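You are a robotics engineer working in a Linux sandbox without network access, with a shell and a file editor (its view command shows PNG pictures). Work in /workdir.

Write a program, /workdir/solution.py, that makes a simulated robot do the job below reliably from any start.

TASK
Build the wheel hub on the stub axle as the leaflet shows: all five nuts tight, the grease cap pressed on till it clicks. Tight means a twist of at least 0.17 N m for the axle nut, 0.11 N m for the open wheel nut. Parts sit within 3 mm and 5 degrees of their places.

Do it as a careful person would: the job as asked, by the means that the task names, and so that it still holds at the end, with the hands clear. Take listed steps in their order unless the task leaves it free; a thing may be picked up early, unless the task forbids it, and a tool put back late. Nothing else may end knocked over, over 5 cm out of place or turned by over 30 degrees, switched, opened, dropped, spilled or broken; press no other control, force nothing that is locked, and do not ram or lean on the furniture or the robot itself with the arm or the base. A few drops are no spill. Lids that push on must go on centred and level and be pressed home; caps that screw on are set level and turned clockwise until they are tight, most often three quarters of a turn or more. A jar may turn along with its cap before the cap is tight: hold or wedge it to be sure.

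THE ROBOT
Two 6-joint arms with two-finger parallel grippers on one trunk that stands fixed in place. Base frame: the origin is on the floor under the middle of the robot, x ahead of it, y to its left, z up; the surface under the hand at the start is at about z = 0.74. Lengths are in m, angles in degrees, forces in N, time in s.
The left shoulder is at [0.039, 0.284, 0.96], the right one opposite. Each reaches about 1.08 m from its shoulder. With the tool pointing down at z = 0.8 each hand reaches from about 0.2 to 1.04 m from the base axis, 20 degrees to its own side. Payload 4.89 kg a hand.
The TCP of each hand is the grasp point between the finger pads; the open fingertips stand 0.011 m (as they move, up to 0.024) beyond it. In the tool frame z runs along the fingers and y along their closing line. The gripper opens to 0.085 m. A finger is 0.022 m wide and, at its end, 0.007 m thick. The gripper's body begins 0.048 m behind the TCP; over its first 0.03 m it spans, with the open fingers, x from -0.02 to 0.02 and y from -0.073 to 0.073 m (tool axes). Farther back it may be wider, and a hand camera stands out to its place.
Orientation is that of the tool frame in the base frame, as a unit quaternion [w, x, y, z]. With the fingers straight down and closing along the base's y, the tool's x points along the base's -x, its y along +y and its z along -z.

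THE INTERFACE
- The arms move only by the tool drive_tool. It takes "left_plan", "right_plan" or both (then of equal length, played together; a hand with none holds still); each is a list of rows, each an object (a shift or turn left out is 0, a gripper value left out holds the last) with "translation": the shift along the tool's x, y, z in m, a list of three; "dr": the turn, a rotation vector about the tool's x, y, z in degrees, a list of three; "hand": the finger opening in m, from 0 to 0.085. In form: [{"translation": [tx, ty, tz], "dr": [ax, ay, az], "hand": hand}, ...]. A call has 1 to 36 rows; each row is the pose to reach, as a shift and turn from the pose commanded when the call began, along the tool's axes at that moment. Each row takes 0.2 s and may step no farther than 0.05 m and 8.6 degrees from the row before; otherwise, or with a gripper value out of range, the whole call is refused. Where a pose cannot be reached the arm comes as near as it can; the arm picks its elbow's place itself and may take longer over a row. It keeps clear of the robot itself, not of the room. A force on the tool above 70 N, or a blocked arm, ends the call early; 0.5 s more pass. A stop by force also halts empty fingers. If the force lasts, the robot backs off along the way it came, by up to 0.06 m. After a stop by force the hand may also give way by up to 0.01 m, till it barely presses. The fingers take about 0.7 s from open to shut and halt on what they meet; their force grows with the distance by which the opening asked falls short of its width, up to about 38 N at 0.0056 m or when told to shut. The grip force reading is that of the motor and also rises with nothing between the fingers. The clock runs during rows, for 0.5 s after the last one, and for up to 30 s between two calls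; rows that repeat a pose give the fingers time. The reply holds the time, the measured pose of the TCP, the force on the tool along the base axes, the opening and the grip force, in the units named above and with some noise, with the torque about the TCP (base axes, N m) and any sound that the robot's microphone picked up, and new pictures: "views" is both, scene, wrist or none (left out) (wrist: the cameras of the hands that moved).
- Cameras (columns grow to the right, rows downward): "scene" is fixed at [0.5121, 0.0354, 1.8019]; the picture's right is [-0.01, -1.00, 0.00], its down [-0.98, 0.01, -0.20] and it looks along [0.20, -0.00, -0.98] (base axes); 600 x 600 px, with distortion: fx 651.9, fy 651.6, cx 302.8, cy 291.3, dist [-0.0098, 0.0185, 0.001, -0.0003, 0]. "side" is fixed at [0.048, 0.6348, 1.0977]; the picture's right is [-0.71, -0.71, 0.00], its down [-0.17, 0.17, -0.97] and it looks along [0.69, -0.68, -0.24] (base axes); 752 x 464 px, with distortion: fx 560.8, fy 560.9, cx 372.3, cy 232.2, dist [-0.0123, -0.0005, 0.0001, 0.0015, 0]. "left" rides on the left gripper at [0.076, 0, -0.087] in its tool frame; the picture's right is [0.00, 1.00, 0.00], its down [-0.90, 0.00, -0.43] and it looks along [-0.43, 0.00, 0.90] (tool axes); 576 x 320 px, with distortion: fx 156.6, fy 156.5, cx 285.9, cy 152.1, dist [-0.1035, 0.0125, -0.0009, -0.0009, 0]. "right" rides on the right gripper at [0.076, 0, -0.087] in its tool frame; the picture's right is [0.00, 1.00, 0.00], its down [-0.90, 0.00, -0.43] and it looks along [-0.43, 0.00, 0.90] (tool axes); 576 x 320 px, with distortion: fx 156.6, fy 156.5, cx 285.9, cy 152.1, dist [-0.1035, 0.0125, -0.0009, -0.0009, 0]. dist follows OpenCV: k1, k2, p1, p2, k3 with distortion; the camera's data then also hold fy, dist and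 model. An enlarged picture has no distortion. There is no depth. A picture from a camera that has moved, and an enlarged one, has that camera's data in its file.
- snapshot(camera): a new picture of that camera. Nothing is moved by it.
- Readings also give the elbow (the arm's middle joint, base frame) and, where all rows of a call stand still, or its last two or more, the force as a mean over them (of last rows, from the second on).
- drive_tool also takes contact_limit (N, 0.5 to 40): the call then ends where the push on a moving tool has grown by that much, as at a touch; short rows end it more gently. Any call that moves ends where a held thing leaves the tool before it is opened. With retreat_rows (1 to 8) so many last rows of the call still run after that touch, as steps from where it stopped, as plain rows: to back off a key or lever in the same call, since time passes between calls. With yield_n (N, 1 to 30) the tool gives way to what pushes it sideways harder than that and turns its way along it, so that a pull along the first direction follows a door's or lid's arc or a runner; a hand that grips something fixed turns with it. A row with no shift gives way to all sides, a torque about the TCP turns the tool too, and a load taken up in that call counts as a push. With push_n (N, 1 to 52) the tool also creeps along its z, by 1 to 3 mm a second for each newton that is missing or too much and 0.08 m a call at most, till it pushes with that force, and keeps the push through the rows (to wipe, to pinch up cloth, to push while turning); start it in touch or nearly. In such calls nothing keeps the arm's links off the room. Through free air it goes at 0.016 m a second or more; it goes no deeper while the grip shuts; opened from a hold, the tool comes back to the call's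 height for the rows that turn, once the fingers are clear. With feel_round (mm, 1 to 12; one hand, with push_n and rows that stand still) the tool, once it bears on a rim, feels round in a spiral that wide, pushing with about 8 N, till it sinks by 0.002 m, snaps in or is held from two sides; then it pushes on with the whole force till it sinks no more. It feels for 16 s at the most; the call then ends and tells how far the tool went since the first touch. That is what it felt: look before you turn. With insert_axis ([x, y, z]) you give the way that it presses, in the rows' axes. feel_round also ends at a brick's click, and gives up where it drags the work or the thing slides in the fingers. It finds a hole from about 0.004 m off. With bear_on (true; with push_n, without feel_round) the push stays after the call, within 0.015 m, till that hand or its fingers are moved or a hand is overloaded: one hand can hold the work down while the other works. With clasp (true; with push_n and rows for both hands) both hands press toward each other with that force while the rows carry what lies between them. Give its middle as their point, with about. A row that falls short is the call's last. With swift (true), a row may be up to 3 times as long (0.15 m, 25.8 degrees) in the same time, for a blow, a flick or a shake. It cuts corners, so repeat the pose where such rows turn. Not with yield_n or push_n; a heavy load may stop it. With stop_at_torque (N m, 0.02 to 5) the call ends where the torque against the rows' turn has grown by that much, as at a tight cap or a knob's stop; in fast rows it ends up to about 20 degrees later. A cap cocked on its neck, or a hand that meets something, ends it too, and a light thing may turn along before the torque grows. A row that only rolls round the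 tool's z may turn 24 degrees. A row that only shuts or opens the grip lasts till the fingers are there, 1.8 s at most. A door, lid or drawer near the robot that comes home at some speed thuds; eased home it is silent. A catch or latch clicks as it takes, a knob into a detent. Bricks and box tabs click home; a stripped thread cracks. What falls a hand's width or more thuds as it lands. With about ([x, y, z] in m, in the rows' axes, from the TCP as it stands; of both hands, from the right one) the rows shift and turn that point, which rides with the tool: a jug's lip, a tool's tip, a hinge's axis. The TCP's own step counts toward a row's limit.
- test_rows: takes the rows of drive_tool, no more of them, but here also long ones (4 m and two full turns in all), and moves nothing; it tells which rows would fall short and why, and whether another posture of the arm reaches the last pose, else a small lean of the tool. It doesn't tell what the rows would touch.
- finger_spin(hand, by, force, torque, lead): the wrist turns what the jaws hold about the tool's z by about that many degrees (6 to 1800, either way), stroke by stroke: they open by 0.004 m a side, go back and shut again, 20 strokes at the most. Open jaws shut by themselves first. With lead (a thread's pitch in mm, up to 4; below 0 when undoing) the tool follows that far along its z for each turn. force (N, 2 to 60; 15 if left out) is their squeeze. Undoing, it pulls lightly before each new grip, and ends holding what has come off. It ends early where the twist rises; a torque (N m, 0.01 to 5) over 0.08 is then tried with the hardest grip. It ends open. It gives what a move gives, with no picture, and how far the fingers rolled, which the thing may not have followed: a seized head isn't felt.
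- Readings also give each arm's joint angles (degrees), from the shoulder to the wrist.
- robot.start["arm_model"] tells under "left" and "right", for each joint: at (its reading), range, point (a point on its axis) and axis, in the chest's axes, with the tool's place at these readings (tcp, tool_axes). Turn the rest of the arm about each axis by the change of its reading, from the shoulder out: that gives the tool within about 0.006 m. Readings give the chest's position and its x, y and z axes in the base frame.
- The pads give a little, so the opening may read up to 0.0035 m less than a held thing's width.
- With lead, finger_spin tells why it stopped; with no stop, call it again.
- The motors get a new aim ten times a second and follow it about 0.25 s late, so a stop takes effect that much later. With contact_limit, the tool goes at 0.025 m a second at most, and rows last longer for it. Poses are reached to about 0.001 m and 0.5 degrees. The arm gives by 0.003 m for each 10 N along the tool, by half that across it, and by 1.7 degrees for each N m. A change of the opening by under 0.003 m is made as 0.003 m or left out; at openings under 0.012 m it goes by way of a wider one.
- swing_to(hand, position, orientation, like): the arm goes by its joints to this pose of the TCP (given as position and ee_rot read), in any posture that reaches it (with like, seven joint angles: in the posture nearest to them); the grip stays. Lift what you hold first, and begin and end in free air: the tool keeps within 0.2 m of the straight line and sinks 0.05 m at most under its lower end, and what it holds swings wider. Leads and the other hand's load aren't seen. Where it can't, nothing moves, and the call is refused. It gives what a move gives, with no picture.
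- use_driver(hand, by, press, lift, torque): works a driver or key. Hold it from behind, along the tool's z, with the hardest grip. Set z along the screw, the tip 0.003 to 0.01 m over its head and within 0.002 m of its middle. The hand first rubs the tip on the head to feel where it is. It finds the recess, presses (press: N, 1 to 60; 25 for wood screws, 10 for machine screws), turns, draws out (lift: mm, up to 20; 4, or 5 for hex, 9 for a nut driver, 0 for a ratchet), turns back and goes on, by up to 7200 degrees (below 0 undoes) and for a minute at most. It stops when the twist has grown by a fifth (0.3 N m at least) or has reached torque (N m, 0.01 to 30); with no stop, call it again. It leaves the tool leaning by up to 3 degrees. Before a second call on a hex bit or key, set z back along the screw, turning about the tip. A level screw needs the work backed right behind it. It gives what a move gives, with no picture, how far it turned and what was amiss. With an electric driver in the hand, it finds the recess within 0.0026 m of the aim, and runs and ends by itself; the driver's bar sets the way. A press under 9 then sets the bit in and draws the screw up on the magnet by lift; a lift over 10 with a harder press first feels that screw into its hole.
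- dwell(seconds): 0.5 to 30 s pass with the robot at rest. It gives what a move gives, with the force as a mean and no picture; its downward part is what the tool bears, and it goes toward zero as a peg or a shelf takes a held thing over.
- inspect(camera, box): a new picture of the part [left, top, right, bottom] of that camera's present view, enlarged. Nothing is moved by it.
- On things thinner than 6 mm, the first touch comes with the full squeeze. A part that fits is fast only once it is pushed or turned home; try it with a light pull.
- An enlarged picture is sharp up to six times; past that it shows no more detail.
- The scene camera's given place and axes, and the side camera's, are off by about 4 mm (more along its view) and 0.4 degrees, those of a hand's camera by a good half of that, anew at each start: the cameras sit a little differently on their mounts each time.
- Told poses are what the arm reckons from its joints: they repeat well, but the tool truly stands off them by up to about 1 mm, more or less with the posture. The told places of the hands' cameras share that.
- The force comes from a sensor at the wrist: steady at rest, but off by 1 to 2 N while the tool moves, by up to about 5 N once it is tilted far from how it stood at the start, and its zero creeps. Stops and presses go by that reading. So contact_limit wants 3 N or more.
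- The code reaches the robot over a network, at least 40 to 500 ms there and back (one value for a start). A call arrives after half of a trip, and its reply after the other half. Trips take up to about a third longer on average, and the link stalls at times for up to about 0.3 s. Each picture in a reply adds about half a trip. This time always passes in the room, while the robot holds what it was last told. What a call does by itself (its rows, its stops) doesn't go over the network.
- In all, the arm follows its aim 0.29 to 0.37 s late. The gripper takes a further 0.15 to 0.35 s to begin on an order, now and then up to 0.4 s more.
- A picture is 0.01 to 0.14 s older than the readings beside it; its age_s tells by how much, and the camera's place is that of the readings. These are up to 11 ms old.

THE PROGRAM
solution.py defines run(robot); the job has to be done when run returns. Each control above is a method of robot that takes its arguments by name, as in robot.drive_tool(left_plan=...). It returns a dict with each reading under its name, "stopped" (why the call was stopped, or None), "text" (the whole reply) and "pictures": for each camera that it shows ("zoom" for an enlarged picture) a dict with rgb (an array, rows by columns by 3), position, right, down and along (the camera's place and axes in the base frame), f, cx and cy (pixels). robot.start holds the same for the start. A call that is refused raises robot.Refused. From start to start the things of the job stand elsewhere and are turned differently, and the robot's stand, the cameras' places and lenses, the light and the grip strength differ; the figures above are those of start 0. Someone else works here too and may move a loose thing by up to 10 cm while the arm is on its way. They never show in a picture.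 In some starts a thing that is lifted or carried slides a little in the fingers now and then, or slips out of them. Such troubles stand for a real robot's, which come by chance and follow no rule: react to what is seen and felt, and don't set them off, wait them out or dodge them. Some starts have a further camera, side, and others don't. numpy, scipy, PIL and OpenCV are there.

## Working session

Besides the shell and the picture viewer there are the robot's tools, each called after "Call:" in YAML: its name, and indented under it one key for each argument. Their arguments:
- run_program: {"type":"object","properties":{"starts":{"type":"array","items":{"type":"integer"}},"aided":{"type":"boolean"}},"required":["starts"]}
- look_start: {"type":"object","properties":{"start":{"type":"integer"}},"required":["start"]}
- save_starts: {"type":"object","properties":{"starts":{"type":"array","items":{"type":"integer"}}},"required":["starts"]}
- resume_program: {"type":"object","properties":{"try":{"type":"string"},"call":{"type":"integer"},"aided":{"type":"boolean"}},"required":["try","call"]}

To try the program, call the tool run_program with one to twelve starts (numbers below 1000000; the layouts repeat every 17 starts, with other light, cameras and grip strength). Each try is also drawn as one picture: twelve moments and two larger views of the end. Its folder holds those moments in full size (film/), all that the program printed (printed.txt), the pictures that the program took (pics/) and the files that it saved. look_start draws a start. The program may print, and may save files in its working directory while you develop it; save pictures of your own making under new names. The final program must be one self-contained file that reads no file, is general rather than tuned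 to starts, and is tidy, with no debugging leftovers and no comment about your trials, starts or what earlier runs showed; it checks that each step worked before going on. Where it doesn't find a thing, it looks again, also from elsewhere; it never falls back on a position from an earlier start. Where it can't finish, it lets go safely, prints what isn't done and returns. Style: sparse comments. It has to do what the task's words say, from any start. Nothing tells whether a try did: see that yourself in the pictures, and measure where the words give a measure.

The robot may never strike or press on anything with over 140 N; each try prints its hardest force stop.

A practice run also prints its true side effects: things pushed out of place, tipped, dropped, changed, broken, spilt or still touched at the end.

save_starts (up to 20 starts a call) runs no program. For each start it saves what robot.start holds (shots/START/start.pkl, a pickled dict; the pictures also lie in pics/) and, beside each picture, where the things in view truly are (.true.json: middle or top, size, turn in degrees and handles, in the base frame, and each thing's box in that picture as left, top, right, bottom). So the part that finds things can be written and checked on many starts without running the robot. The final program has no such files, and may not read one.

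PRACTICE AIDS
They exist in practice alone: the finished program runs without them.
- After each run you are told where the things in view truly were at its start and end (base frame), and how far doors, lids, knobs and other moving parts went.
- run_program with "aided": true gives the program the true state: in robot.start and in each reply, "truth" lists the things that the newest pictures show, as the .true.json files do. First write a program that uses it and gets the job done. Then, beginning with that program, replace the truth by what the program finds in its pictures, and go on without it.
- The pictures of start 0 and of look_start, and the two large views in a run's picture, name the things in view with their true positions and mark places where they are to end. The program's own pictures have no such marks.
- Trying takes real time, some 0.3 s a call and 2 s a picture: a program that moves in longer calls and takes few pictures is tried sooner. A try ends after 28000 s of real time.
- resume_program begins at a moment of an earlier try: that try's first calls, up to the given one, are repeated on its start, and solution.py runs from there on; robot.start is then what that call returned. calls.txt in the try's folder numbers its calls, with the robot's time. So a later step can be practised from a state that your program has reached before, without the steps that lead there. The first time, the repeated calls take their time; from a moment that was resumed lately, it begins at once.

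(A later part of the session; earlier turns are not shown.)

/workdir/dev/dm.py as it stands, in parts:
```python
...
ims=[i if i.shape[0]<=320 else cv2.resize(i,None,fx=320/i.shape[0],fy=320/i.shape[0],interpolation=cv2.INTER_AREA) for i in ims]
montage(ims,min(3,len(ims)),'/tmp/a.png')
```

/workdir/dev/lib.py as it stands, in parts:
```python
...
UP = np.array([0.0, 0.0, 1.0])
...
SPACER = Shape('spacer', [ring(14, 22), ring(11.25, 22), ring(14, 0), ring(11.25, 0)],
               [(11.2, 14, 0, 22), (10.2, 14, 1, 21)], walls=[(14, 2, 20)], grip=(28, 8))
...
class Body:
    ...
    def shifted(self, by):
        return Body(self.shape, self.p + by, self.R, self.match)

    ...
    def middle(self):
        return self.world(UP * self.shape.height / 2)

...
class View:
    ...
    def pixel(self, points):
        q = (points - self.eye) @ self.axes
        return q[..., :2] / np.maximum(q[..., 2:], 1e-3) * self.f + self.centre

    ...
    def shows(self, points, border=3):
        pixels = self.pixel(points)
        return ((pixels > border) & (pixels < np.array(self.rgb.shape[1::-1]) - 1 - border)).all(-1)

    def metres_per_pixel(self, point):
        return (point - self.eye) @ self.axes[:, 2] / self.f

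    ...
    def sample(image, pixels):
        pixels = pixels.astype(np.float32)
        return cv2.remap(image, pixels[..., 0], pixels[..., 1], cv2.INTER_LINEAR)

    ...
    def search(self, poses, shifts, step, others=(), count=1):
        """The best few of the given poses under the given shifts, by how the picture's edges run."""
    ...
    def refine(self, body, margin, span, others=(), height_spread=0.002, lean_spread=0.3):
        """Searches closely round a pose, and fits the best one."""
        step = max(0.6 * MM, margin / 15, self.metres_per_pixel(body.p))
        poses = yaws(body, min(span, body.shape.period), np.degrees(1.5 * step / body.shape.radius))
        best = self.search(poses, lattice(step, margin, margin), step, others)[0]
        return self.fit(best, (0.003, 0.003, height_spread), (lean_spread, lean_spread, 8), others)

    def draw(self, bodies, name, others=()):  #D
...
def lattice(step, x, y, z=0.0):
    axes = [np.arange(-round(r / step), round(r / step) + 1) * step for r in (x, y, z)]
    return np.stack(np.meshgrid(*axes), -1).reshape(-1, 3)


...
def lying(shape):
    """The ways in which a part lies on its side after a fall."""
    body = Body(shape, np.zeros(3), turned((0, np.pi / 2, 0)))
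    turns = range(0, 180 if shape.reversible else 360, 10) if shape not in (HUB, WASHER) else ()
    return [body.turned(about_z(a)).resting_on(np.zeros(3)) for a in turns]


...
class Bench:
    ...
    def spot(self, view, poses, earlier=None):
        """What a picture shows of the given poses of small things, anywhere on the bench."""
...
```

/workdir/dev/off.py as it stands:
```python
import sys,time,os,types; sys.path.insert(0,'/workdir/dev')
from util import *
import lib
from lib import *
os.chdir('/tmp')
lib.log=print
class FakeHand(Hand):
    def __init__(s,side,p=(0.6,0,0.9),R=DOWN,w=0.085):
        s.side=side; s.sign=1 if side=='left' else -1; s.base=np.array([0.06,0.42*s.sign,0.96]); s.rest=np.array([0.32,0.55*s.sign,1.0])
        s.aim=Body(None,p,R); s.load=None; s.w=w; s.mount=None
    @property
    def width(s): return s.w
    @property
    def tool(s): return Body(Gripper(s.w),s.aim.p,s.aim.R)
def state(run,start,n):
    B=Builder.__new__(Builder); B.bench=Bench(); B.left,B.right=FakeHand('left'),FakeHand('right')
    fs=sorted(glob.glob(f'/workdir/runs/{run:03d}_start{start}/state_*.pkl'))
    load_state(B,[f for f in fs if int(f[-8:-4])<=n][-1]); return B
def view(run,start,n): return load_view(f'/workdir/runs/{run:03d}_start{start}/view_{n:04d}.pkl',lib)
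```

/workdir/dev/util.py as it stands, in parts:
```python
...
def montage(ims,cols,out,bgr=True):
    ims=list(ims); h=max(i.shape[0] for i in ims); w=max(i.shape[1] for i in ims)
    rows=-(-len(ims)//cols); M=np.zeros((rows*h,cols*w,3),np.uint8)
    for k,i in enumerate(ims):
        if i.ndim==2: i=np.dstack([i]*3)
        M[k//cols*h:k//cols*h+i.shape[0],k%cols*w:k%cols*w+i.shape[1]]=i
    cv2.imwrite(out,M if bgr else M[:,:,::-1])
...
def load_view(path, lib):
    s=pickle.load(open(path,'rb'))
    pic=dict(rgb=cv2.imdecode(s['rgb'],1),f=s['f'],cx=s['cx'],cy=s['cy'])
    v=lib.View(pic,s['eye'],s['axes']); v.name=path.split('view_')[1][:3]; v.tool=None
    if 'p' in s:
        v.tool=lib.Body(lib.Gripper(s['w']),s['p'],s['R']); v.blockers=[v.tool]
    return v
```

```bash
cd /workdir
for s in 0 1 2 3 4 5 6 7 8 9 10 11; do echo "== $s"; grep '#####' runs/016_start$s/log.txt | grep -v '## drop ' | sed -E 's/ +##### //' | cut -c1-150; done; cat runs/016_start10/printed.txt | tail; tail -5 runs/016_start10/log.txt | cut -c1-250
```

```text
== 0
dropped at [ 629.38 -132.7   739.49] truth [([0.629, -0.131, 0.747], 0), ([0.553, -0.16, 0.747], 0)]
recovered bearing [([0.629, -0.132, 0.747], 0), ([0.553, -0.16, 0.747], 0)]
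dropped at [584.38 -12.7  739.49] truth []
recovered axle nut []
dropped at [554.38 -42.7  739.49] truth []
recovered grease cap []
dropped at [674.38 -87.7  739.49] truth []
recovered spacer []
dropped at [554.38 137.3  739.49] truth []
recovered washer []
== 1
dropped at [681.84 -53.03 738.84] truth [([0.678, -0.049, 0.749], 0), ([0.683, 0.196, 0.749], 0), ([0.881, -0.118, 0.749], 0), ([0.806, -0.116, 0.749]
recovered wheel nut [([0.681, -0.053, 0.749], 0), ([0.683, 0.196, 0.749], 0), ([0.881, -0.118, 0.749], 0), ([0.806, -0.116, 0.749], 0)]
dropped at [756.84 -68.03 738.84] truth [([0.77, -0.045, 0.754], 90)]
FAILED spacer the spacer is not where it was seen [([0.77, -0.045, 0.754], 90)]
dropped at [ 666.84 -188.03  738.84] truth [([0.667, -0.16, 0.742], 0)]
recovered washer [([0.651, -0.172, 0.742], 0)]
dropped at [666.84 126.97 738.84] truth [([0.638, 0.12, 0.747], 0)]
recovered axle nut [([0.666, 0.127, 0.747], 0)]
dropped at [ 711.84 -128.03  738.84] truth [([0.912, 0.01, 0.747], 0), ([0.71, -0.128, 0.747], 0)]
recovered bearing [([0.912, 0.01, 0.747], 0), ([0.726, -0.112, 0.747], 0)]
== 2
FAILED spacer the spacer slipped out of the fingers [([0.608, 0.115, 0.751], 0)]
dropped at [769.56 -20.31 739.68] truth [([0.771, -0.02, 0.756], 0)]
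recovered grease cap [([0.784, -0.02, 0.756], 0)]
FAILED axle nut the axle nut slipped out of the fingers [([0.903, 0.266, 0.747], 0)]
dropped at [ 694.56 -155.31  739.68] truth [([0.694, -0.155, 0.749], 0), ([0.936, -0.184, 0.749], 0), ([0.729, -0.206, 0.749], 0), ([0.838, -0.152, 0.
recovered wheel nut [([0.695, -0.155, 0.749], 0), ([0.936, -0.184, 0.749], 0), ([0.729, -0.206, 0.749], 0), ([0.838, -0.152, 0.749], 0)]
dropped at [709.56 309.69 739.68] truth [([0.928, 0.181, 0.747], 0), ([0.646, 0.306, 0.747], 0)]
recovered bearing [([0.928, 0.181, 0.747], 0), ([0.694, 0.31, 0.747], 0)]
== 3
dropped at [689.26   4.67 739.61] truth [([0.686, 0.004, 0.742], 0)]
recovered washer [([0.689, 0.004, 0.742], 0)]
dropped at [764.26 -40.33 739.61] truth [([0.554, -0.162, 0.749], 0), ([0.763, -0.043, 0.749], 0), ([0.85, -0.049, 0.749], 0), ([0.747, -0.107, 0.749]
recovered wheel nut [([0.554, -0.162, 0.749], 0), ([0.764, -0.041, 0.749], 0), ([0.85, -0.049, 0.749], 0), ([0.747, -0.107, 0.749], 0)]
dropped at [674.26 -70.33 739.61] truth [([0.677, -0.069, 0.747], 0), ([0.601, 0.021, 0.747], 0)]
recovered bearing [([0.672, -0.085, 0.747], 0), ([0.601, 0.021, 0.747], 0)]
dropped at [ 629.26 -160.33  739.61] truth [([0.627, -0.165, 0.751], 0)]
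recovered spacer [([0.628, -0.161, 0.751], 0)]
dropped at [764.26  34.67 739.61] truth [([0.767, 0.04, 0.756], 0)]
recovered grease cap [([0.793, 0.049, 0.756], 0)]
== 4
dropped at [ 635.21 -134.57  739.2 ] truth [([0.645, -0.125, 0.756], 0)]
recovered grease cap [([0.65, -0.134, 0.756], 0)]
dropped at [590.21 -59.57 739.2 ] truth [([0.849, -0.203, 0.749], 0), ([0.694, -0.053, 0.749], 0), ([0.59, -0.059, 0.749], 0), ([0.949, -0.223, 0.749]
recovered wheel nut [([0.849, -0.203, 0.749], 0), ([0.694, -0.053, 0.749], 0), ([0.59, -0.059, 0.749], 0), ([0.949, -0.223, 0.749], 0)]
dropped at [ 575.21 -194.57  739.2 ] truth [([0.575, -0.193, 0.747], 0), ([0.781, -0.136, 0.747], 0)]
recovered bearing [([0.559, -0.179, 0.747], 0), ([0.781, -0.136, 0.747], 0)]
dropped at [755.21 -74.57 739.2 ] truth [([0.755, -0.084, 0.742], 0)]
recovered washer [([0.755, -0.06, 0.742], 0)]
dropped at [ 560.21 -104.57  739.2 ] truth [([0.563, -0.1, 0.751], 0)]
recovered spacer [([0.559, -0.105, 0.751], 0)]
== 5
FAILED spacer the spacer slipped out of the fingers []
dropped at [ 693.97 -102.61  739.01] truth []
recovered bearing []
dropped at [648.97 -12.61 739.01] truth []
recovered axle nut []
dropped at [753.97 -57.61 739.01] truth []
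recovered washer []
dropped at [573.97  17.39 739.01] truth []
FAILED grease cap the grease cap is not where it was seen []
== 6
dropped at [710.06 -63.29 740.38] truth [([0.71, -0.069, 0.742], 0)]
recovered washer [([0.695, -0.062, 0.742], 0)]
dropped at [770.06  -3.29 740.38] truth [([0.77, -0.003, 0.747], 0)]
recovered axle nut [([0.755, -0.002, 0.747], 0)]
FAILED grease cap no grease cap is at hand [([0.921, -0.11, 0.756], 0)]
dropped at [ 725.06 -108.29  740.38] truth [([0.985, 0.041, 0.749], 0), ([0.88, 0.038, 0.749], 0), ([0.92, 0.011, 0.749], 0), ([0.725, -0.107, 0.749],
recovered wheel nut [([0.985, 0.041, 0.749], 0), ([0.88, 0.038, 0.749], 0), ([0.92, 0.011, 0.749], 0), ([0.725, -0.108, 0.749], 0)]
dropped at [680.06  71.71 740.38] truth [([0.648, 0.068, 0.751], 0)]
recovered spacer [([0.68, 0.073, 0.751], 0)]
== 7
dropped at [ 661.52 -101.4   739.93] truth [([0.667, -0.105, 0.751], 0)]
recovered spacer [([0.662, -0.101, 0.751], 0)]
dropped at [ 571.52 -131.4   739.93] truth [([0.559, -0.125, 0.747], 0)]
recovered axle nut [([0.557, -0.131, 0.747], 0)]
dropped at [541.52  93.6  739.93] truth [([0.261, 0.19, 0.016], 180)]
FAILED grease cap the grease cap is not where it was seen [([0.261, 0.19, 0.016], 180)]
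dropped at [556.52  78.6  739.93] truth [([0.923, 0.102, 0.007], 0), ([0.748, -0.088, 0.747], 0)]
recovered bearing [([0.923, 0.102, 0.007], 0), ([0.751, -0.086, 0.747], 0)]
dropped at [631.52 -41.4  739.93] truth [([0.747, 0.196, 0.749], 0), ([0.548, -0.065, 0.749], 0), ([0.632, -0.037, 0.749], 0), ([0.621, -0.171, 0.749]
recovered wheel nut [([0.747, 0.196, 0.749], 0), ([0.548, -0.065, 0.749], 0), ([0.632, -0.041, 0.749], 0), ([0.621, -0.171, 0.749], 0)]
== 8
dropped at [801.24  -4.48 739.55] truth []
recovered spacer [([0.77, -0.02, 0.751], 180)]
dropped at [816.24  25.52 739.55] truth [([0.815, 0.026, 0.742], 0)]
recovered washer [([0.83, 0.04, 0.742], 0)]
dropped at [726.24  40.52 739.55] truth [([0.715, 0.024, 0.752], 90)]
recovered axle nut [([0.71, 0.04, 0.747], 180)]
dropped at [666.24 115.52 739.55] truth [([0.662, 0.112, 0.756], 0)]
recovered grease cap [([0.665, 0.116, 0.756], 0)]
dropped at [771.24  55.52 739.55] truth [([1.008, 0.214, 0.749], 0), ([0.775, 0.139, 0.749], 0), ([0.77, 0.057, 0.749], 0), ([0.977, 0.105, 0.749], 0)
recovered wheel nut [([1.008, 0.214, 0.749], 0), ([0.775, 0.139, 0.749], 0), ([0.77, 0.07, 0.749], 0), ([0.977, 0.105, 0.749], 0)]
== 9
dropped at [613.65 -27.01 739.04] truth [([0.616, 0.004, 0.742], 0)]
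recovered washer [([0.613, -0.027, 0.742], 0)]
dropped at [ 628.65 -117.01  739.04] truth [([0.635, -0.112, 0.747], 0), ([0.729, -0.059, 0.747], 0)]
recovered bearing [([0.643, -0.117, 0.747], 0), ([0.729, -0.059, 0.747], 0)]
dropped at [658.65 -57.01 739.04] truth [([0.61, 0.075, 0.749], 0), ([0.659, -0.057, 0.749], 0), ([0.764, -0.278, 0.749], 0), ([0.628, -0.193, 0.749],
recovered wheel nut [([0.61, 0.075, 0.749], 0), ([0.658, -0.057, 0.749], 0), ([0.764, -0.278, 0.749], 0), ([0.628, -0.193, 0.749], 0)]
dropped at [823.65 257.99 739.04] truth [([0.839, 0.3, 0.754], 90)]
recovered spacer [([0.823, 0.288, 0.751], 180)]
FAILED grease cap no grease cap is at hand [([0.816, -0.059, 0.756], 0)]
== 10
dropped at [728.85  -6.54 739.47] truth [([0.782, -0.02, 0.751], 180)]
== 11
dropped at [ 642.92 -120.63  739.6 ] truth [([0.64, -0.121, 0.742], 0)]
recovered washer [([0.641, -0.12, 0.742], 0)]
dropped at [597.92 -60.63 739.6 ] truth [([0.599, -0.061, 0.749], 0), ([0.89, -0.12, 0.749], 0), ([0.901, -0.221, 0.749], 0), ([0.589, -0.211, 0.749],
recovered wheel nut [([0.597, -0.06, 0.749], 0), ([0.89, -0.12, 0.749], 0), ([0.901, -0.221, 0.749], 0), ([0.589, -0.211, 0.749], 0)]
dropped at [747.92 -75.63 739.6 ] truth [([0.731, -0.085, 0.756], 0)]
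recovered grease cap [([0.687, -0.046, 0.756], 0)]
dropped at [ 672.92 -180.63  739.6 ] truth [([0.688, -0.2, 0.754], 90)]
recovered spacer []
dropped at [747.92 -75.63 739.6 ] truth []
recovered axle nut []
setback: dropped on purpose
[38] 73.8 L drive_ n4   [727.7  -6.5 889. ] yaw -56.9 [-0.1  0.1] F [-0.9  0.3  0. ] T [-0.03 -0.17 -0.02] w 84.9 g 0.1 
[39] 78.4 L drive_ n19 h85  [320.9 550.3 999.2] yaw -0.1 [-0.2 -0.1] F [-0.9 -0.1  0.3] T [ 0.04 -0.15  0.01] w 84.9 g 0.1 
    ##### dropped at [728.85  -6.54 739.47] truth [([0.782, -0.02, 0.751], 180)]
    SETBACK dropped on purpose
    large <hub [794.7 453.4 740.3] yaw -39.3 lean [ 0. -0.] m 0.84> [0.84, 0.81, 0.31, 0.84]
```

```bash
cd /workdir && ls -la runs/016_start10 | head -30; tail -3 runs/016_start10/calls.txt; cat runs/016_start10/printed.txt; free -m; echo; grep -A14 'drop grease cap' runs/016_start6/log.txt | cut -c1-260; echo;  grep -A14 'drop grease cap' runs/016_start9/log.txt | cut -c1-260
```

```text
total 17500
drwxr-xr-x  4 agent agent    4096 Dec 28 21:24 .
drwxr-xr-x 55 agent agent    4096 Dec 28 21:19 ..
-rw-r--r--  1 agent agent    1056 Jan  1  1970 calls.txt
-rw-r--r--  1 agent agent   38471 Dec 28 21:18 dbg_0001_fingers.jpg
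-rw-r--r--  1 agent agent   39110 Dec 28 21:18 dbg_0002_fingers.jpg
-rw-r--r--  1 agent agent   34612 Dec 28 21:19 dbg_0023_axle.jpg
-rw-r--r--  1 agent agent   34424 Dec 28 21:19 dbg_0025_axle.jpg
-rw-r--r--  1 agent agent   24653 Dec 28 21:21 dbg_0028_spacer.jpg
drwxr-xr-x  2 agent agent    4096 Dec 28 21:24 film
-rw-r--r--  1 agent agent 1208704 Jan  1  1970 film.png
-rw-r--r--  1 agent agent    3474 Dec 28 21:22 log.txt
drwxr-xr-x  2 agent agent    4096 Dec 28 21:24 pics
-rw-r--r--  1 agent agent      28 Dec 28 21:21 printed.txt
-rw-r--r--  1 agent agent   73098 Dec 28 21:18 solution.py
-rw-r--r--  1 agent agent     545 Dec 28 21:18 state_0000.pkl
-rw-r--r--  1 agent agent    3227 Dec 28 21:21 state_0025.pkl
-rw-r--r--  1 agent agent    3060 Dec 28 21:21 state_0039.pkl
-rw-r--r--  1 agent agent  238050 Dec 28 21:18 view_0001.pkl
-rw-r--r--  1 agent agent  272158 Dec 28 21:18 view_0002.pkl
-rw-r--r--  1 agent agent  528937 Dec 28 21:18 view_0021.pkl
-rw-r--r--  1 agent agent  225604 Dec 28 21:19 view_0023.pkl
-rw-r--r--  1 agent agent  222977 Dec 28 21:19 view_0025.pkl
-rw-r--r--  1 agent agent  528937 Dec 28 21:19 view_0025s0.pkl
-rw-r--r--  1 agent agent  415517 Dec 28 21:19 view_0025s1.pkl
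-rw-r--r--  1 agent agent  423757 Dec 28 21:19 view_0025s10.pkl
-rw-r--r--  1 agent agent  418891 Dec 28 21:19 view_0025s11.pkl
-rw-r--r--  1 agent agent  415126 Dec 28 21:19 view_0025s12.pkl
-rw-r--r--  1 agent agent  396733 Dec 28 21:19 view_0025s13.pkl
-rw-r--r--  1 agent agent  368164 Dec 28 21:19 view_0025s14.pkl
55 83.6 s inspect
56 84.0 s inspect
57 84.3 s inspect
setback: dropped on purpose
               total        used        free      shared  buff/cache   available
Mem:            3984         327        3706          13         149        3657
Swap:              0           0           0

    ##### drop grease cap
    grip <tool [ 917.3 -102.4  763.8] yaw -170.0 lean [ 1.6 -8.9] m 0.00> room 16.0
[170] 338.1 R drive_ n20 h73  [915.3 -99.9 890.6] yaw 10.1 [ 1.6 -9. ] F [-0.4  0.1  0.2] T [-0.01 -0.06  0.  ] w 73.2 g 0.0 
[171] 342.4 R drive_ n14  {'contact_limit': 8} [ 916.9 -103.4  826.8] yaw 10.1 [ 1.6 -9. ] F [-0.5  0.   0.4] T [ 0.02 -0.05  0.03] w 73.2 g 0.2 
    look <grease cap [ 918.7 -102.2  740.4] yaw 1.8 lean [ 0. -0.] m 0.91> -> <grease cap [ 919.3 -100.6  741. ] yaw 0.1 lean [0. 0.] m 0.89> [0.89, 0.56]
[173] 343.8 R drive_ n2 h73  [ 917.3 -101.1  826.6] yaw 10.1 [ 1.6 -9. ] F [-0.5  0.3  0.3] T [-0.01 -0.06  0.  ] w 73.2 g 0.0 
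[174] 347.3 R drive_ n14  {'contact_limit': 8} [ 917.5 -101.4  764.1] yaw 10.1 [ 1.6 -9. ] F [-0.3  0.3  0.6] T [-0.02 -0.04  0.01] w 73.2 g 0.1 
[175] 349.2 R drive_ n1 h0  [ 917.4 -101.4  764.2] yaw 10.1 [ 1.6 -9. ] F [-0.3  0.3  0.6] T [-0.02  0.02  0.02] w 60.0 g 32.6 
[176] 350.1 R drive_ n1   [ 917.4 -101.4  764.2] yaw 10.1 [ 1.6 -9. ] F [-0.3  0.3  0.6] T [-0.03 -0.04  0.  ] w 60.0 g 32.4 
[177] 351.2 R drive_ n3  {'contact_limit': 5} [ 917.4 -101.4  764.2] yaw 10.1 [ 1.7 -8.9] F [-0.6  0.2  1.2] T [ 0.   -0.06  0.02] w 60.0 g 32.1 stopped in row 3 (right hand): CONTACT
[178] 352.5 R drive_ n1 h73  [ 917.5 -101.4  764.2] yaw 10.1 [ 1.7 -8.9] F [-0.3  0.2  0.7] T [-0.02 -0.04  0.01] w 72.7 g 0.0 
    grip <tool [ 918.  -101.3  763.8] yaw -170.0 lean [ 1.6 -8.9] m 0.00> room 16.0
[179] 354.8 R drive_ n6   [ 917.9 -101.   826. ] yaw 10.1 [ 1.7 -8.9] F [0.  0.1 0. ] T [ 0.01 -0.01  0.  ] w 72.7 g 0.1 
[180] 355.9 R drive_ n2 h73  [ 918. -101.  826.] yaw 10.1 [ 1.7 -8.9] F [-0.1  0.   0.1] T [0.02 0.   0.  ] w 72.7 g 0.1 
    look <grease cap [ 919.4 -101.   740.4] yaw 0.1 lean [-0.  0.] m 0.89> -> <grease cap [ 919.3 -101.   740.8] yaw 0.2 lean [-0.  0.] m 0.89> [0.89, 0.55]

    ##### drop grease cap
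    grip <tool [814.3 -64.7 769.9] yaw -170.0 lean [ 0. -0.] m 0.00> room 16.2
[344] 832.0 R drive_ n19 h73  [814.3 -65.7 888.7] yaw 9.9 [0.1 0.2] F [ 0.3 -0.6 -0.3] T [0.09 0.04 0.02] w 73.3 g 0.0 
[345] 836.0 R drive_ n14  {'contact_limit': 8} [814.7 -65.1 825.8] yaw 9.9 [0.1 0.1] F [-0.1 -0.7  0.5] T [ 0.09 -0.03  0.01] w 73.3 g 0.1 
    look <grease cap [814.3 -64.7 739. ] yaw 0.8 lean [ 0. -0.] m 0.89> -> <grease cap [814.2 -61.2 740.4] yaw 0.0 lean [ 0. -0.] m 0.90> [0.9, 0.58]
[347] 838.4 R drive_ n2 h73  [814.7 -61.5 826.8] yaw 9.9 [0.1 0.1] F [-0.1 -1.  -0.2] T [ 0.14 -0.02 -0.01] w 73.3 g 0.1 
[348] 842.1 R drive_ n13  {'contact_limit': 8} [814.7 -61.6 771.8] yaw 9.9 [0.1 0.1] F [ 0.4 -0.4  0.3] T [0.05 0.05 0.02] w 73.3 g 0.0 
[349] 844.5 R drive_ n1 h0  [814.4 -61.4 772.1] yaw 9.9 [-0.2 -0.1] F [ 0.2 -0.4  0.6] T [0.03 0.06 0.02] w 59.6 g 20.1 
[350] 845.7 R drive_ n1   [814.4 -61.4 772.1] yaw 9.9 [-0.2 -0.1] F [ 0.2 -0.3  0.2] T [0.03 0.04 0.01] w 59.6 g 20.4 
[351] 847.3 R drive_ n3  {'contact_limit': 5} [814.4 -61.4 772.1] yaw 9.9 [-0.2 -0.2] F [ 0.8 -0.4  0. ] T [0.07 0.09 0.01] w 59.6 g 19.6 stopped in row 2 (right hand): CONTACT
[352] 848.9 R drive_ n1 h73  [814.5 -61.3 772.1] yaw 9.9 [-0.2 -0.1] F [ 0.3 -0.4  0. ] T [0.04 0.03 0.01] w 72.9 g 0.0 
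    grip <tool [814.3 -61.5 769.9] yaw -170.0 lean [ 0. -0.] m 0.00> room 16.2
[353] 851.5 R drive_ n5   [814.4 -61.2 825.1] yaw 9.9 [-0.2 -0.2] F [-0.1 -0.4 -1. ] T [ 0.06 -0.02  0.  ] w 72.9 g 0.0 
[354] 852.9 R drive_ n2 h73  [814.5 -61.3 825. ] yaw 9.9 [0.2 0.2] F [-0.2 -0.8 -0.6] T [ 0.11 -0.01 -0.02] w 72.9 g 0.1 
    look <grease cap [814.3 -61.5 739. ] yaw 0.0 lean [ 0. -0.] m 0.90> -> <grease cap [814.2 -61.3 740.6] yaw 0.0 lean [ 0. -0.] m 0.89> [0.89, 0.58]
```

```bash
cd /workdir && cat /sys/fs/cgroup/memory.events 2>/dev/null; dmesg 2>/dev/null | tail -3; grep -A60 'drop spacer' runs/016_start1/log.txt | grep -v '^\[' | cut -c1-330 | head -24; ls runs/016_start1/dbg*spacer*; grep -h 'look <' runs/016_start{8,9,11}/log.txt | grep -E 'lean \[ ?-?[0-9]{2}|[0-9]{2}\.[0-9]?\] m' | cut -c1-220
```

```text
    ##### drop spacer
    grip <tool [738.1 165.9 770.5] yaw 170.0 lean [ 0. -0.] m 0.00> room 16.0
    look <spacer [738.1 165.9 738.8] yaw 0.0 lean [ 0. -0.] m 0.99> -> <spacer [740.2 166.1 739. ] yaw -0.0 lean [ 0.  -0.1] m 0.99> [0.99]
    ##### dropped at [756.84 -68.03 738.84] truth [([0.77, -0.045, 0.754], 90)]
    SETBACK dropped on purpose
    large <hub [864.8 426.6 740.2] yaw 17.5 lean [-0. -0.] m 0.82> [0.82, 0.81, 0.4, 0.44]
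    stock hub(865,427,739 0.82) peg(725,-263,739 1.00) washer(729,-270,747 0.96) grease cap(659,40,739 0.90) wheel nut(808,-118,739 0.97) wheel nut(682,-55,739 0.96) wheel nut(884,-119,739 0.95) axle nut(781,-7,739 0.92) bearing(716,-120,739 0.88) wheel nut(682,195,739 0.92) bearing(915,9,739 0.80) spacer(582,522,739 0.46)
    stock hub(865,427,739 0.82) peg(725,-263,739 1.00) washer(729,-270,747 0.96) grease cap(659,40,739 0.90) wheel nut(808,-118,739 0.97) wheel nut(682,-55,739 0.96) wheel nut(884,-119,739 0.95) axle nut(781,-7,739 0.92) bearing(716,-120,739 0.88) wheel nut(682,195,739 0.92) bearing(915,9,739 0.80) spacer(771,148,749 T 0.75)
    grip <tool [771.4 156.2 777.4] yaw 90.3 lean [-36.   -0.2] m 0.00> room 5.0
    look <spacer [771.5 137.1 762.7] yaw -89.6 lean [89.9  0.4] m 0.75> -> <spacer [762.4 149.7 761.3] yaw -179.1 lean [  0.8 -89.8] m 0.41> [0.11, 0.41, 0.24]
    SETBACK the spacer is not where it was seen
    large <hub [864.8 426.6 740.2] yaw 17.5 lean [ 0. -0.] m 0.82> [0.82, 0.8, 0.43, 0.44]
    stock hub(865,427,739 0.82) peg(725,-263,739 1.00) grease cap(659,40,739 0.91) washer(729,-270,747 0.96) wheel nut(808,-118,739 0.97) wheel nut(682,-55,739 0.96) wheel nut(884,-119,739 0.95) axle nut(781,-7,739 0.92) bearing(716,-120,739 0.88) wheel nut(682,195,739 0.92) bearing(915,9,739 0.80)
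    stock hub(865,427,739 0.82) peg(725,-263,739 1.00) grease cap(659,40,739 0.91) washer(729,-270,747 0.96) wheel nut(808,-118,739 0.97) wheel nut(682,-55,739 0.96) wheel nut(884,-119,739 0.95) axle nut(781,-7,739 0.92) bearing(716,-120,739 0.88) wheel nut(682,195,739 0.92) bearing(915,9,739 0.80) spacer(584,496,739 T 0.54)
    grip <tool [575.9 495.9 767.6] yaw -177.9 lean [  1.3 -36. ] m 0.00> room 18.0
    look <spacer [572.9 495.8 752.8] yaw 3.1 lean [-3.3 89.9] m 0.54> -> <spacer [572.1 483.3 750.3] yaw -1.3 lean [ 1.7 89.8] m 0.15> [0.09, 0.15, 0.14]
    SETBACK the spacer is not where it was seen
    large <hub [864.8 426.6 740.1] yaw 17.5 lean [ 0. -0.] m 0.82> [0.82, 0.81, 0.42, 0.44]
    stock hub(865,427,739 0.82) peg(725,-263,739 1.00) grease cap(659,40,739 0.91) washer(729,-270,747 0.96) wheel nut(808,-118,739 0.97) wheel nut(682,-55,739 0.96) wheel nut(884,-119,739 0.95) axle nut(781,-7,739 0.92) bearing(716,-120,739 0.87) wheel nut(682,195,739 0.92) bearing(915,9,739 0.80)
    stock hub(865,427,739 0.82) peg(725,-263,739 1.00) grease cap(659,40,739 0.91) washer(729,-270,747 0.96) wheel nut(808,-118,739 0.97) wheel nut(682,-55,739 0.96) wheel nut(884,-119,739 0.95) axle nut(781,-7,739 0.92) bearing(716,-120,739 0.87) wheel nut(682,195,739 0.92) bearing(915,9,739 0.80) spacer(582,161,739 T 0.63)
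    grip <tool [582.7 153.1 767.6] yaw -85.8 lean [35.9  2.6] m 0.00> room 18.0
    look <spacer [582.9 150.2 752.9] yaw -88.7 lean [89.7  6.5] m 0.63> -> <spacer [573.3 153.2 752.4] yaw 0.8 lean [-0.9 89.9] m 0.42> [0.14, 0.42, 0.2]
    SETBACK the spacer is not where it was seen
    large <hub [864.8 426.6 740.2] yaw 17.5 lean [ 0. -0.] m 0.82> [0.82, 0.8, 0.37, 0.45]
runs/016_start1/dbg_0082_spacer.jpg
runs/016_start1/dbg_0109_spacer.jpg
runs/016_start1/dbg_0128_spacer.jpg
runs/016_start1/dbg_0147_spacer.jpg
runs/016_start1/dbg_0166_spacer.jpg
runs/016_start1/dbg_0185_spacer.jpg
runs/016_start1/dbg_0204_spacer.jpg
    look <axle nut [713.1  17.3 751.6] yaw 51.1 lean [-83.7  33. ] m 0.99> -> <axle nut [712.9  18.1 752. ] yaw 59.2 lean [-83.3  33.4] m 0.92> [0.35, 0.92]
    look <spacer [836.1 288.9 753. ] yaw 68.0 lean [-83.8  32.8] m 0.77> -> <spacer [835.6 291.6 753.2] yaw -111.6 lean [ 83.8 -32.4] m 0.93> [0.3, 0.93]
    look <spacer [ 695.6 -209.5  753.6] yaw 126.1 lean [-71.4 -54.7] m 0.85> -> <spacer [ 695.9 -210.   754.6] yaw -53.3 lean [70.8 54.9] m 0.95> [0.33, 0.95]
```

```bash
cd /workdir && ls runs/016_start1/view_*s0.pkl | head -5; cat > /tmp/t5.py <<'E'
import sys; sys.path.insert(0,'/workdir/dev')
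from off import *
fs=sorted(glob.glob('/workdir/runs/016_start1/view_*s0.pkl'))
n=[f for f in fs if int(f.split('view_')[1][:4])>100][0][:-5]
B=state(16,1,100).bench
ims=[]
for f in sorted(glob.glob(n+'*.pkl')):
    v=load_view(f,lib); p=np.array([[.771,-.047,.754]])
    if v.shows(p,60)[0] and not f.endswith('s0.pkl'):
        o=load_view(f.replace(n,fs[0][:-5]),lib)
        st=v.search([b.shifted(p[0]-UP*.0152) for b in lying(SPACER)],lattice(.001,.01,.01),.001)[0]
        b=v.refine(st,.003,12,(),.004); print(f[-12:],st,b, [(np.round(c.middle[:2]*1000).tolist(),round(c.match,2)) for c in B.spot(v,[lying(SPACER)],o)])
        u=v.pixel(p)[0].astype(int); im=v.draw([b],'x')
        cut=lambda im:cv2.resize(cv2.copyMakeBorder(im,60,60,60,60,0)[u[1]:u[1]+120,u[0]:u[0]+120],None,fx=4,fy=4,interpolation=cv2.INTER_CUBIC)
        ims+=[cut(v.rgb[:,:,::-1].copy()),cut(im)]
montage(ims[:4],4,'/tmp/a.png')
E
python3 /tmp/t5.py
```

```text
runs/016_start1/view_0022s0.pkl
runs/016_start1/view_0049s0.pkl
runs/016_start1/view_0079s0.pkl
runs/016_start1/view_0106s0.pkl
runs/016_start1/view_0125s0.pkl
w_0106s8.pkl <spacer [779.4 -55.1 752.8] yaw 140.0 lean [-57.9 -68.9] m 0.45> <spacer [779.2 -54.9 752.6] yaw -38.5 lean [56.3 70.2] m 0.41> [([771.0, 148.0], 0.75)]
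```

View /tmp/a.png

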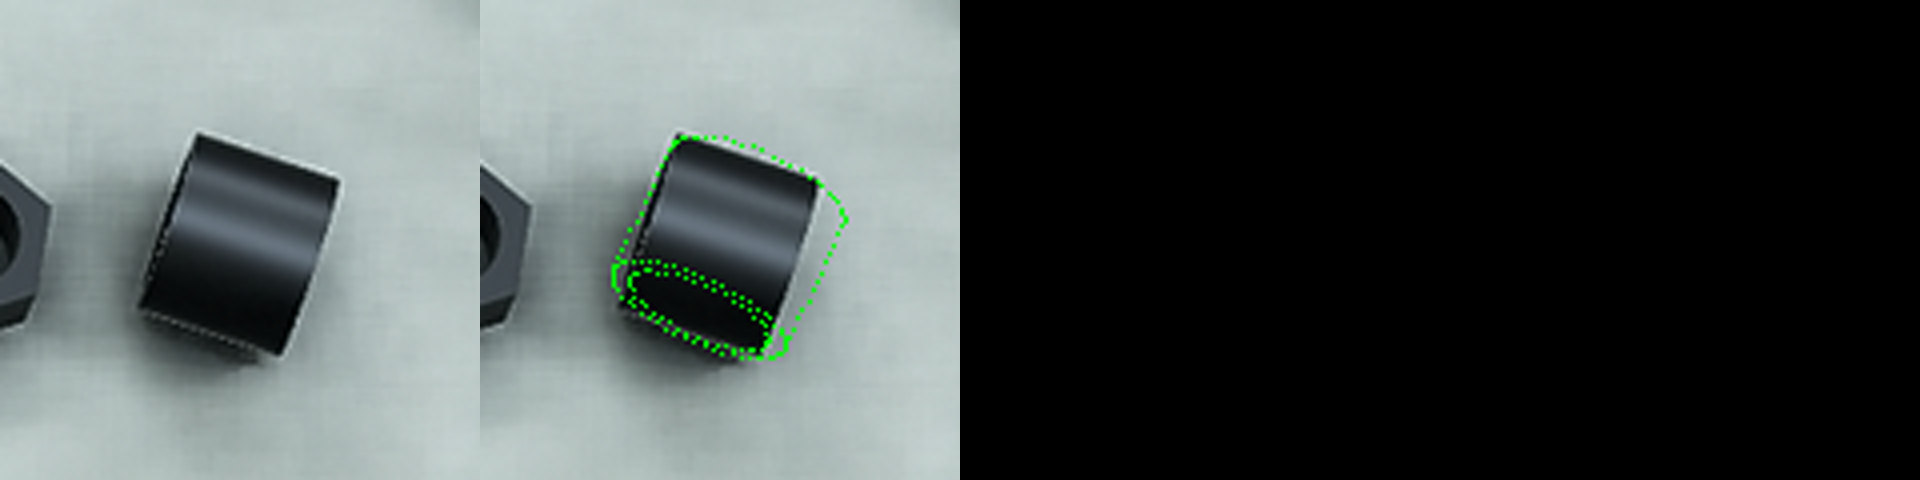

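```bash
cd /workdir && cat > /tmp/t6.py <<'E'
import sys; sys.path.insert(0,'/workdir/dev')
from off import *
def novelty(run,start,after):
    fs=sorted(glob.glob(f'/workdir/runs/{run:03d}_start{start}/view_*s0.pkl'))
    n=[f for f in fs if int(f.split('view_')[1][:4])>after][0][:-5]
    xs=np.arange(1.1,0.45,-0.0015); ys=np.arange(0.55,-0.45,-0.0015); Y,X=np.meshgrid(ys,xs); P=np.dstack([X,Y,0*X+.75])
    out=np.zeros(X.shape+(3,),np.uint8)
    for f in sorted(glob.glob(n+'*.pkl')):
        if f.endswith('s0.pkl'): continue
        v=load_view(f,lib); o=load_view(f.replace(n,fs[0][:-5]),lib)
        new=((np.linalg.norm(v.directions,axis=2)>.6)&(np.linalg.norm(v.directions-o.directions,axis=2)>.6)).astype(np.float32)
        size=1+2*int(.016/v.metres_per_pixel(P[200,300])); d=cv2.blur(new,(size,size))
        m=v.shows(P,10); u=v.pixel(P)
        im=v.sample(v.rgb[:,:,::-1].copy(),u); dd=v.sample(d,u)
        im[...,1]=np.where(dd>.04,255,im[...,1]); im[...,2]=np.where(dd>.1,255,im[...,2]); im[...,0]=np.where(dd>.1,0,im[...,0])
        out[m]=im[m]
    return out
montage([novelty(16,1,100),novelty(15,33,294),novelty(14,0,545),novelty(15,40,341)],2,'/tmp/a.png')
E
python3 /tmp/t6.py
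```

```text
(no output)
```

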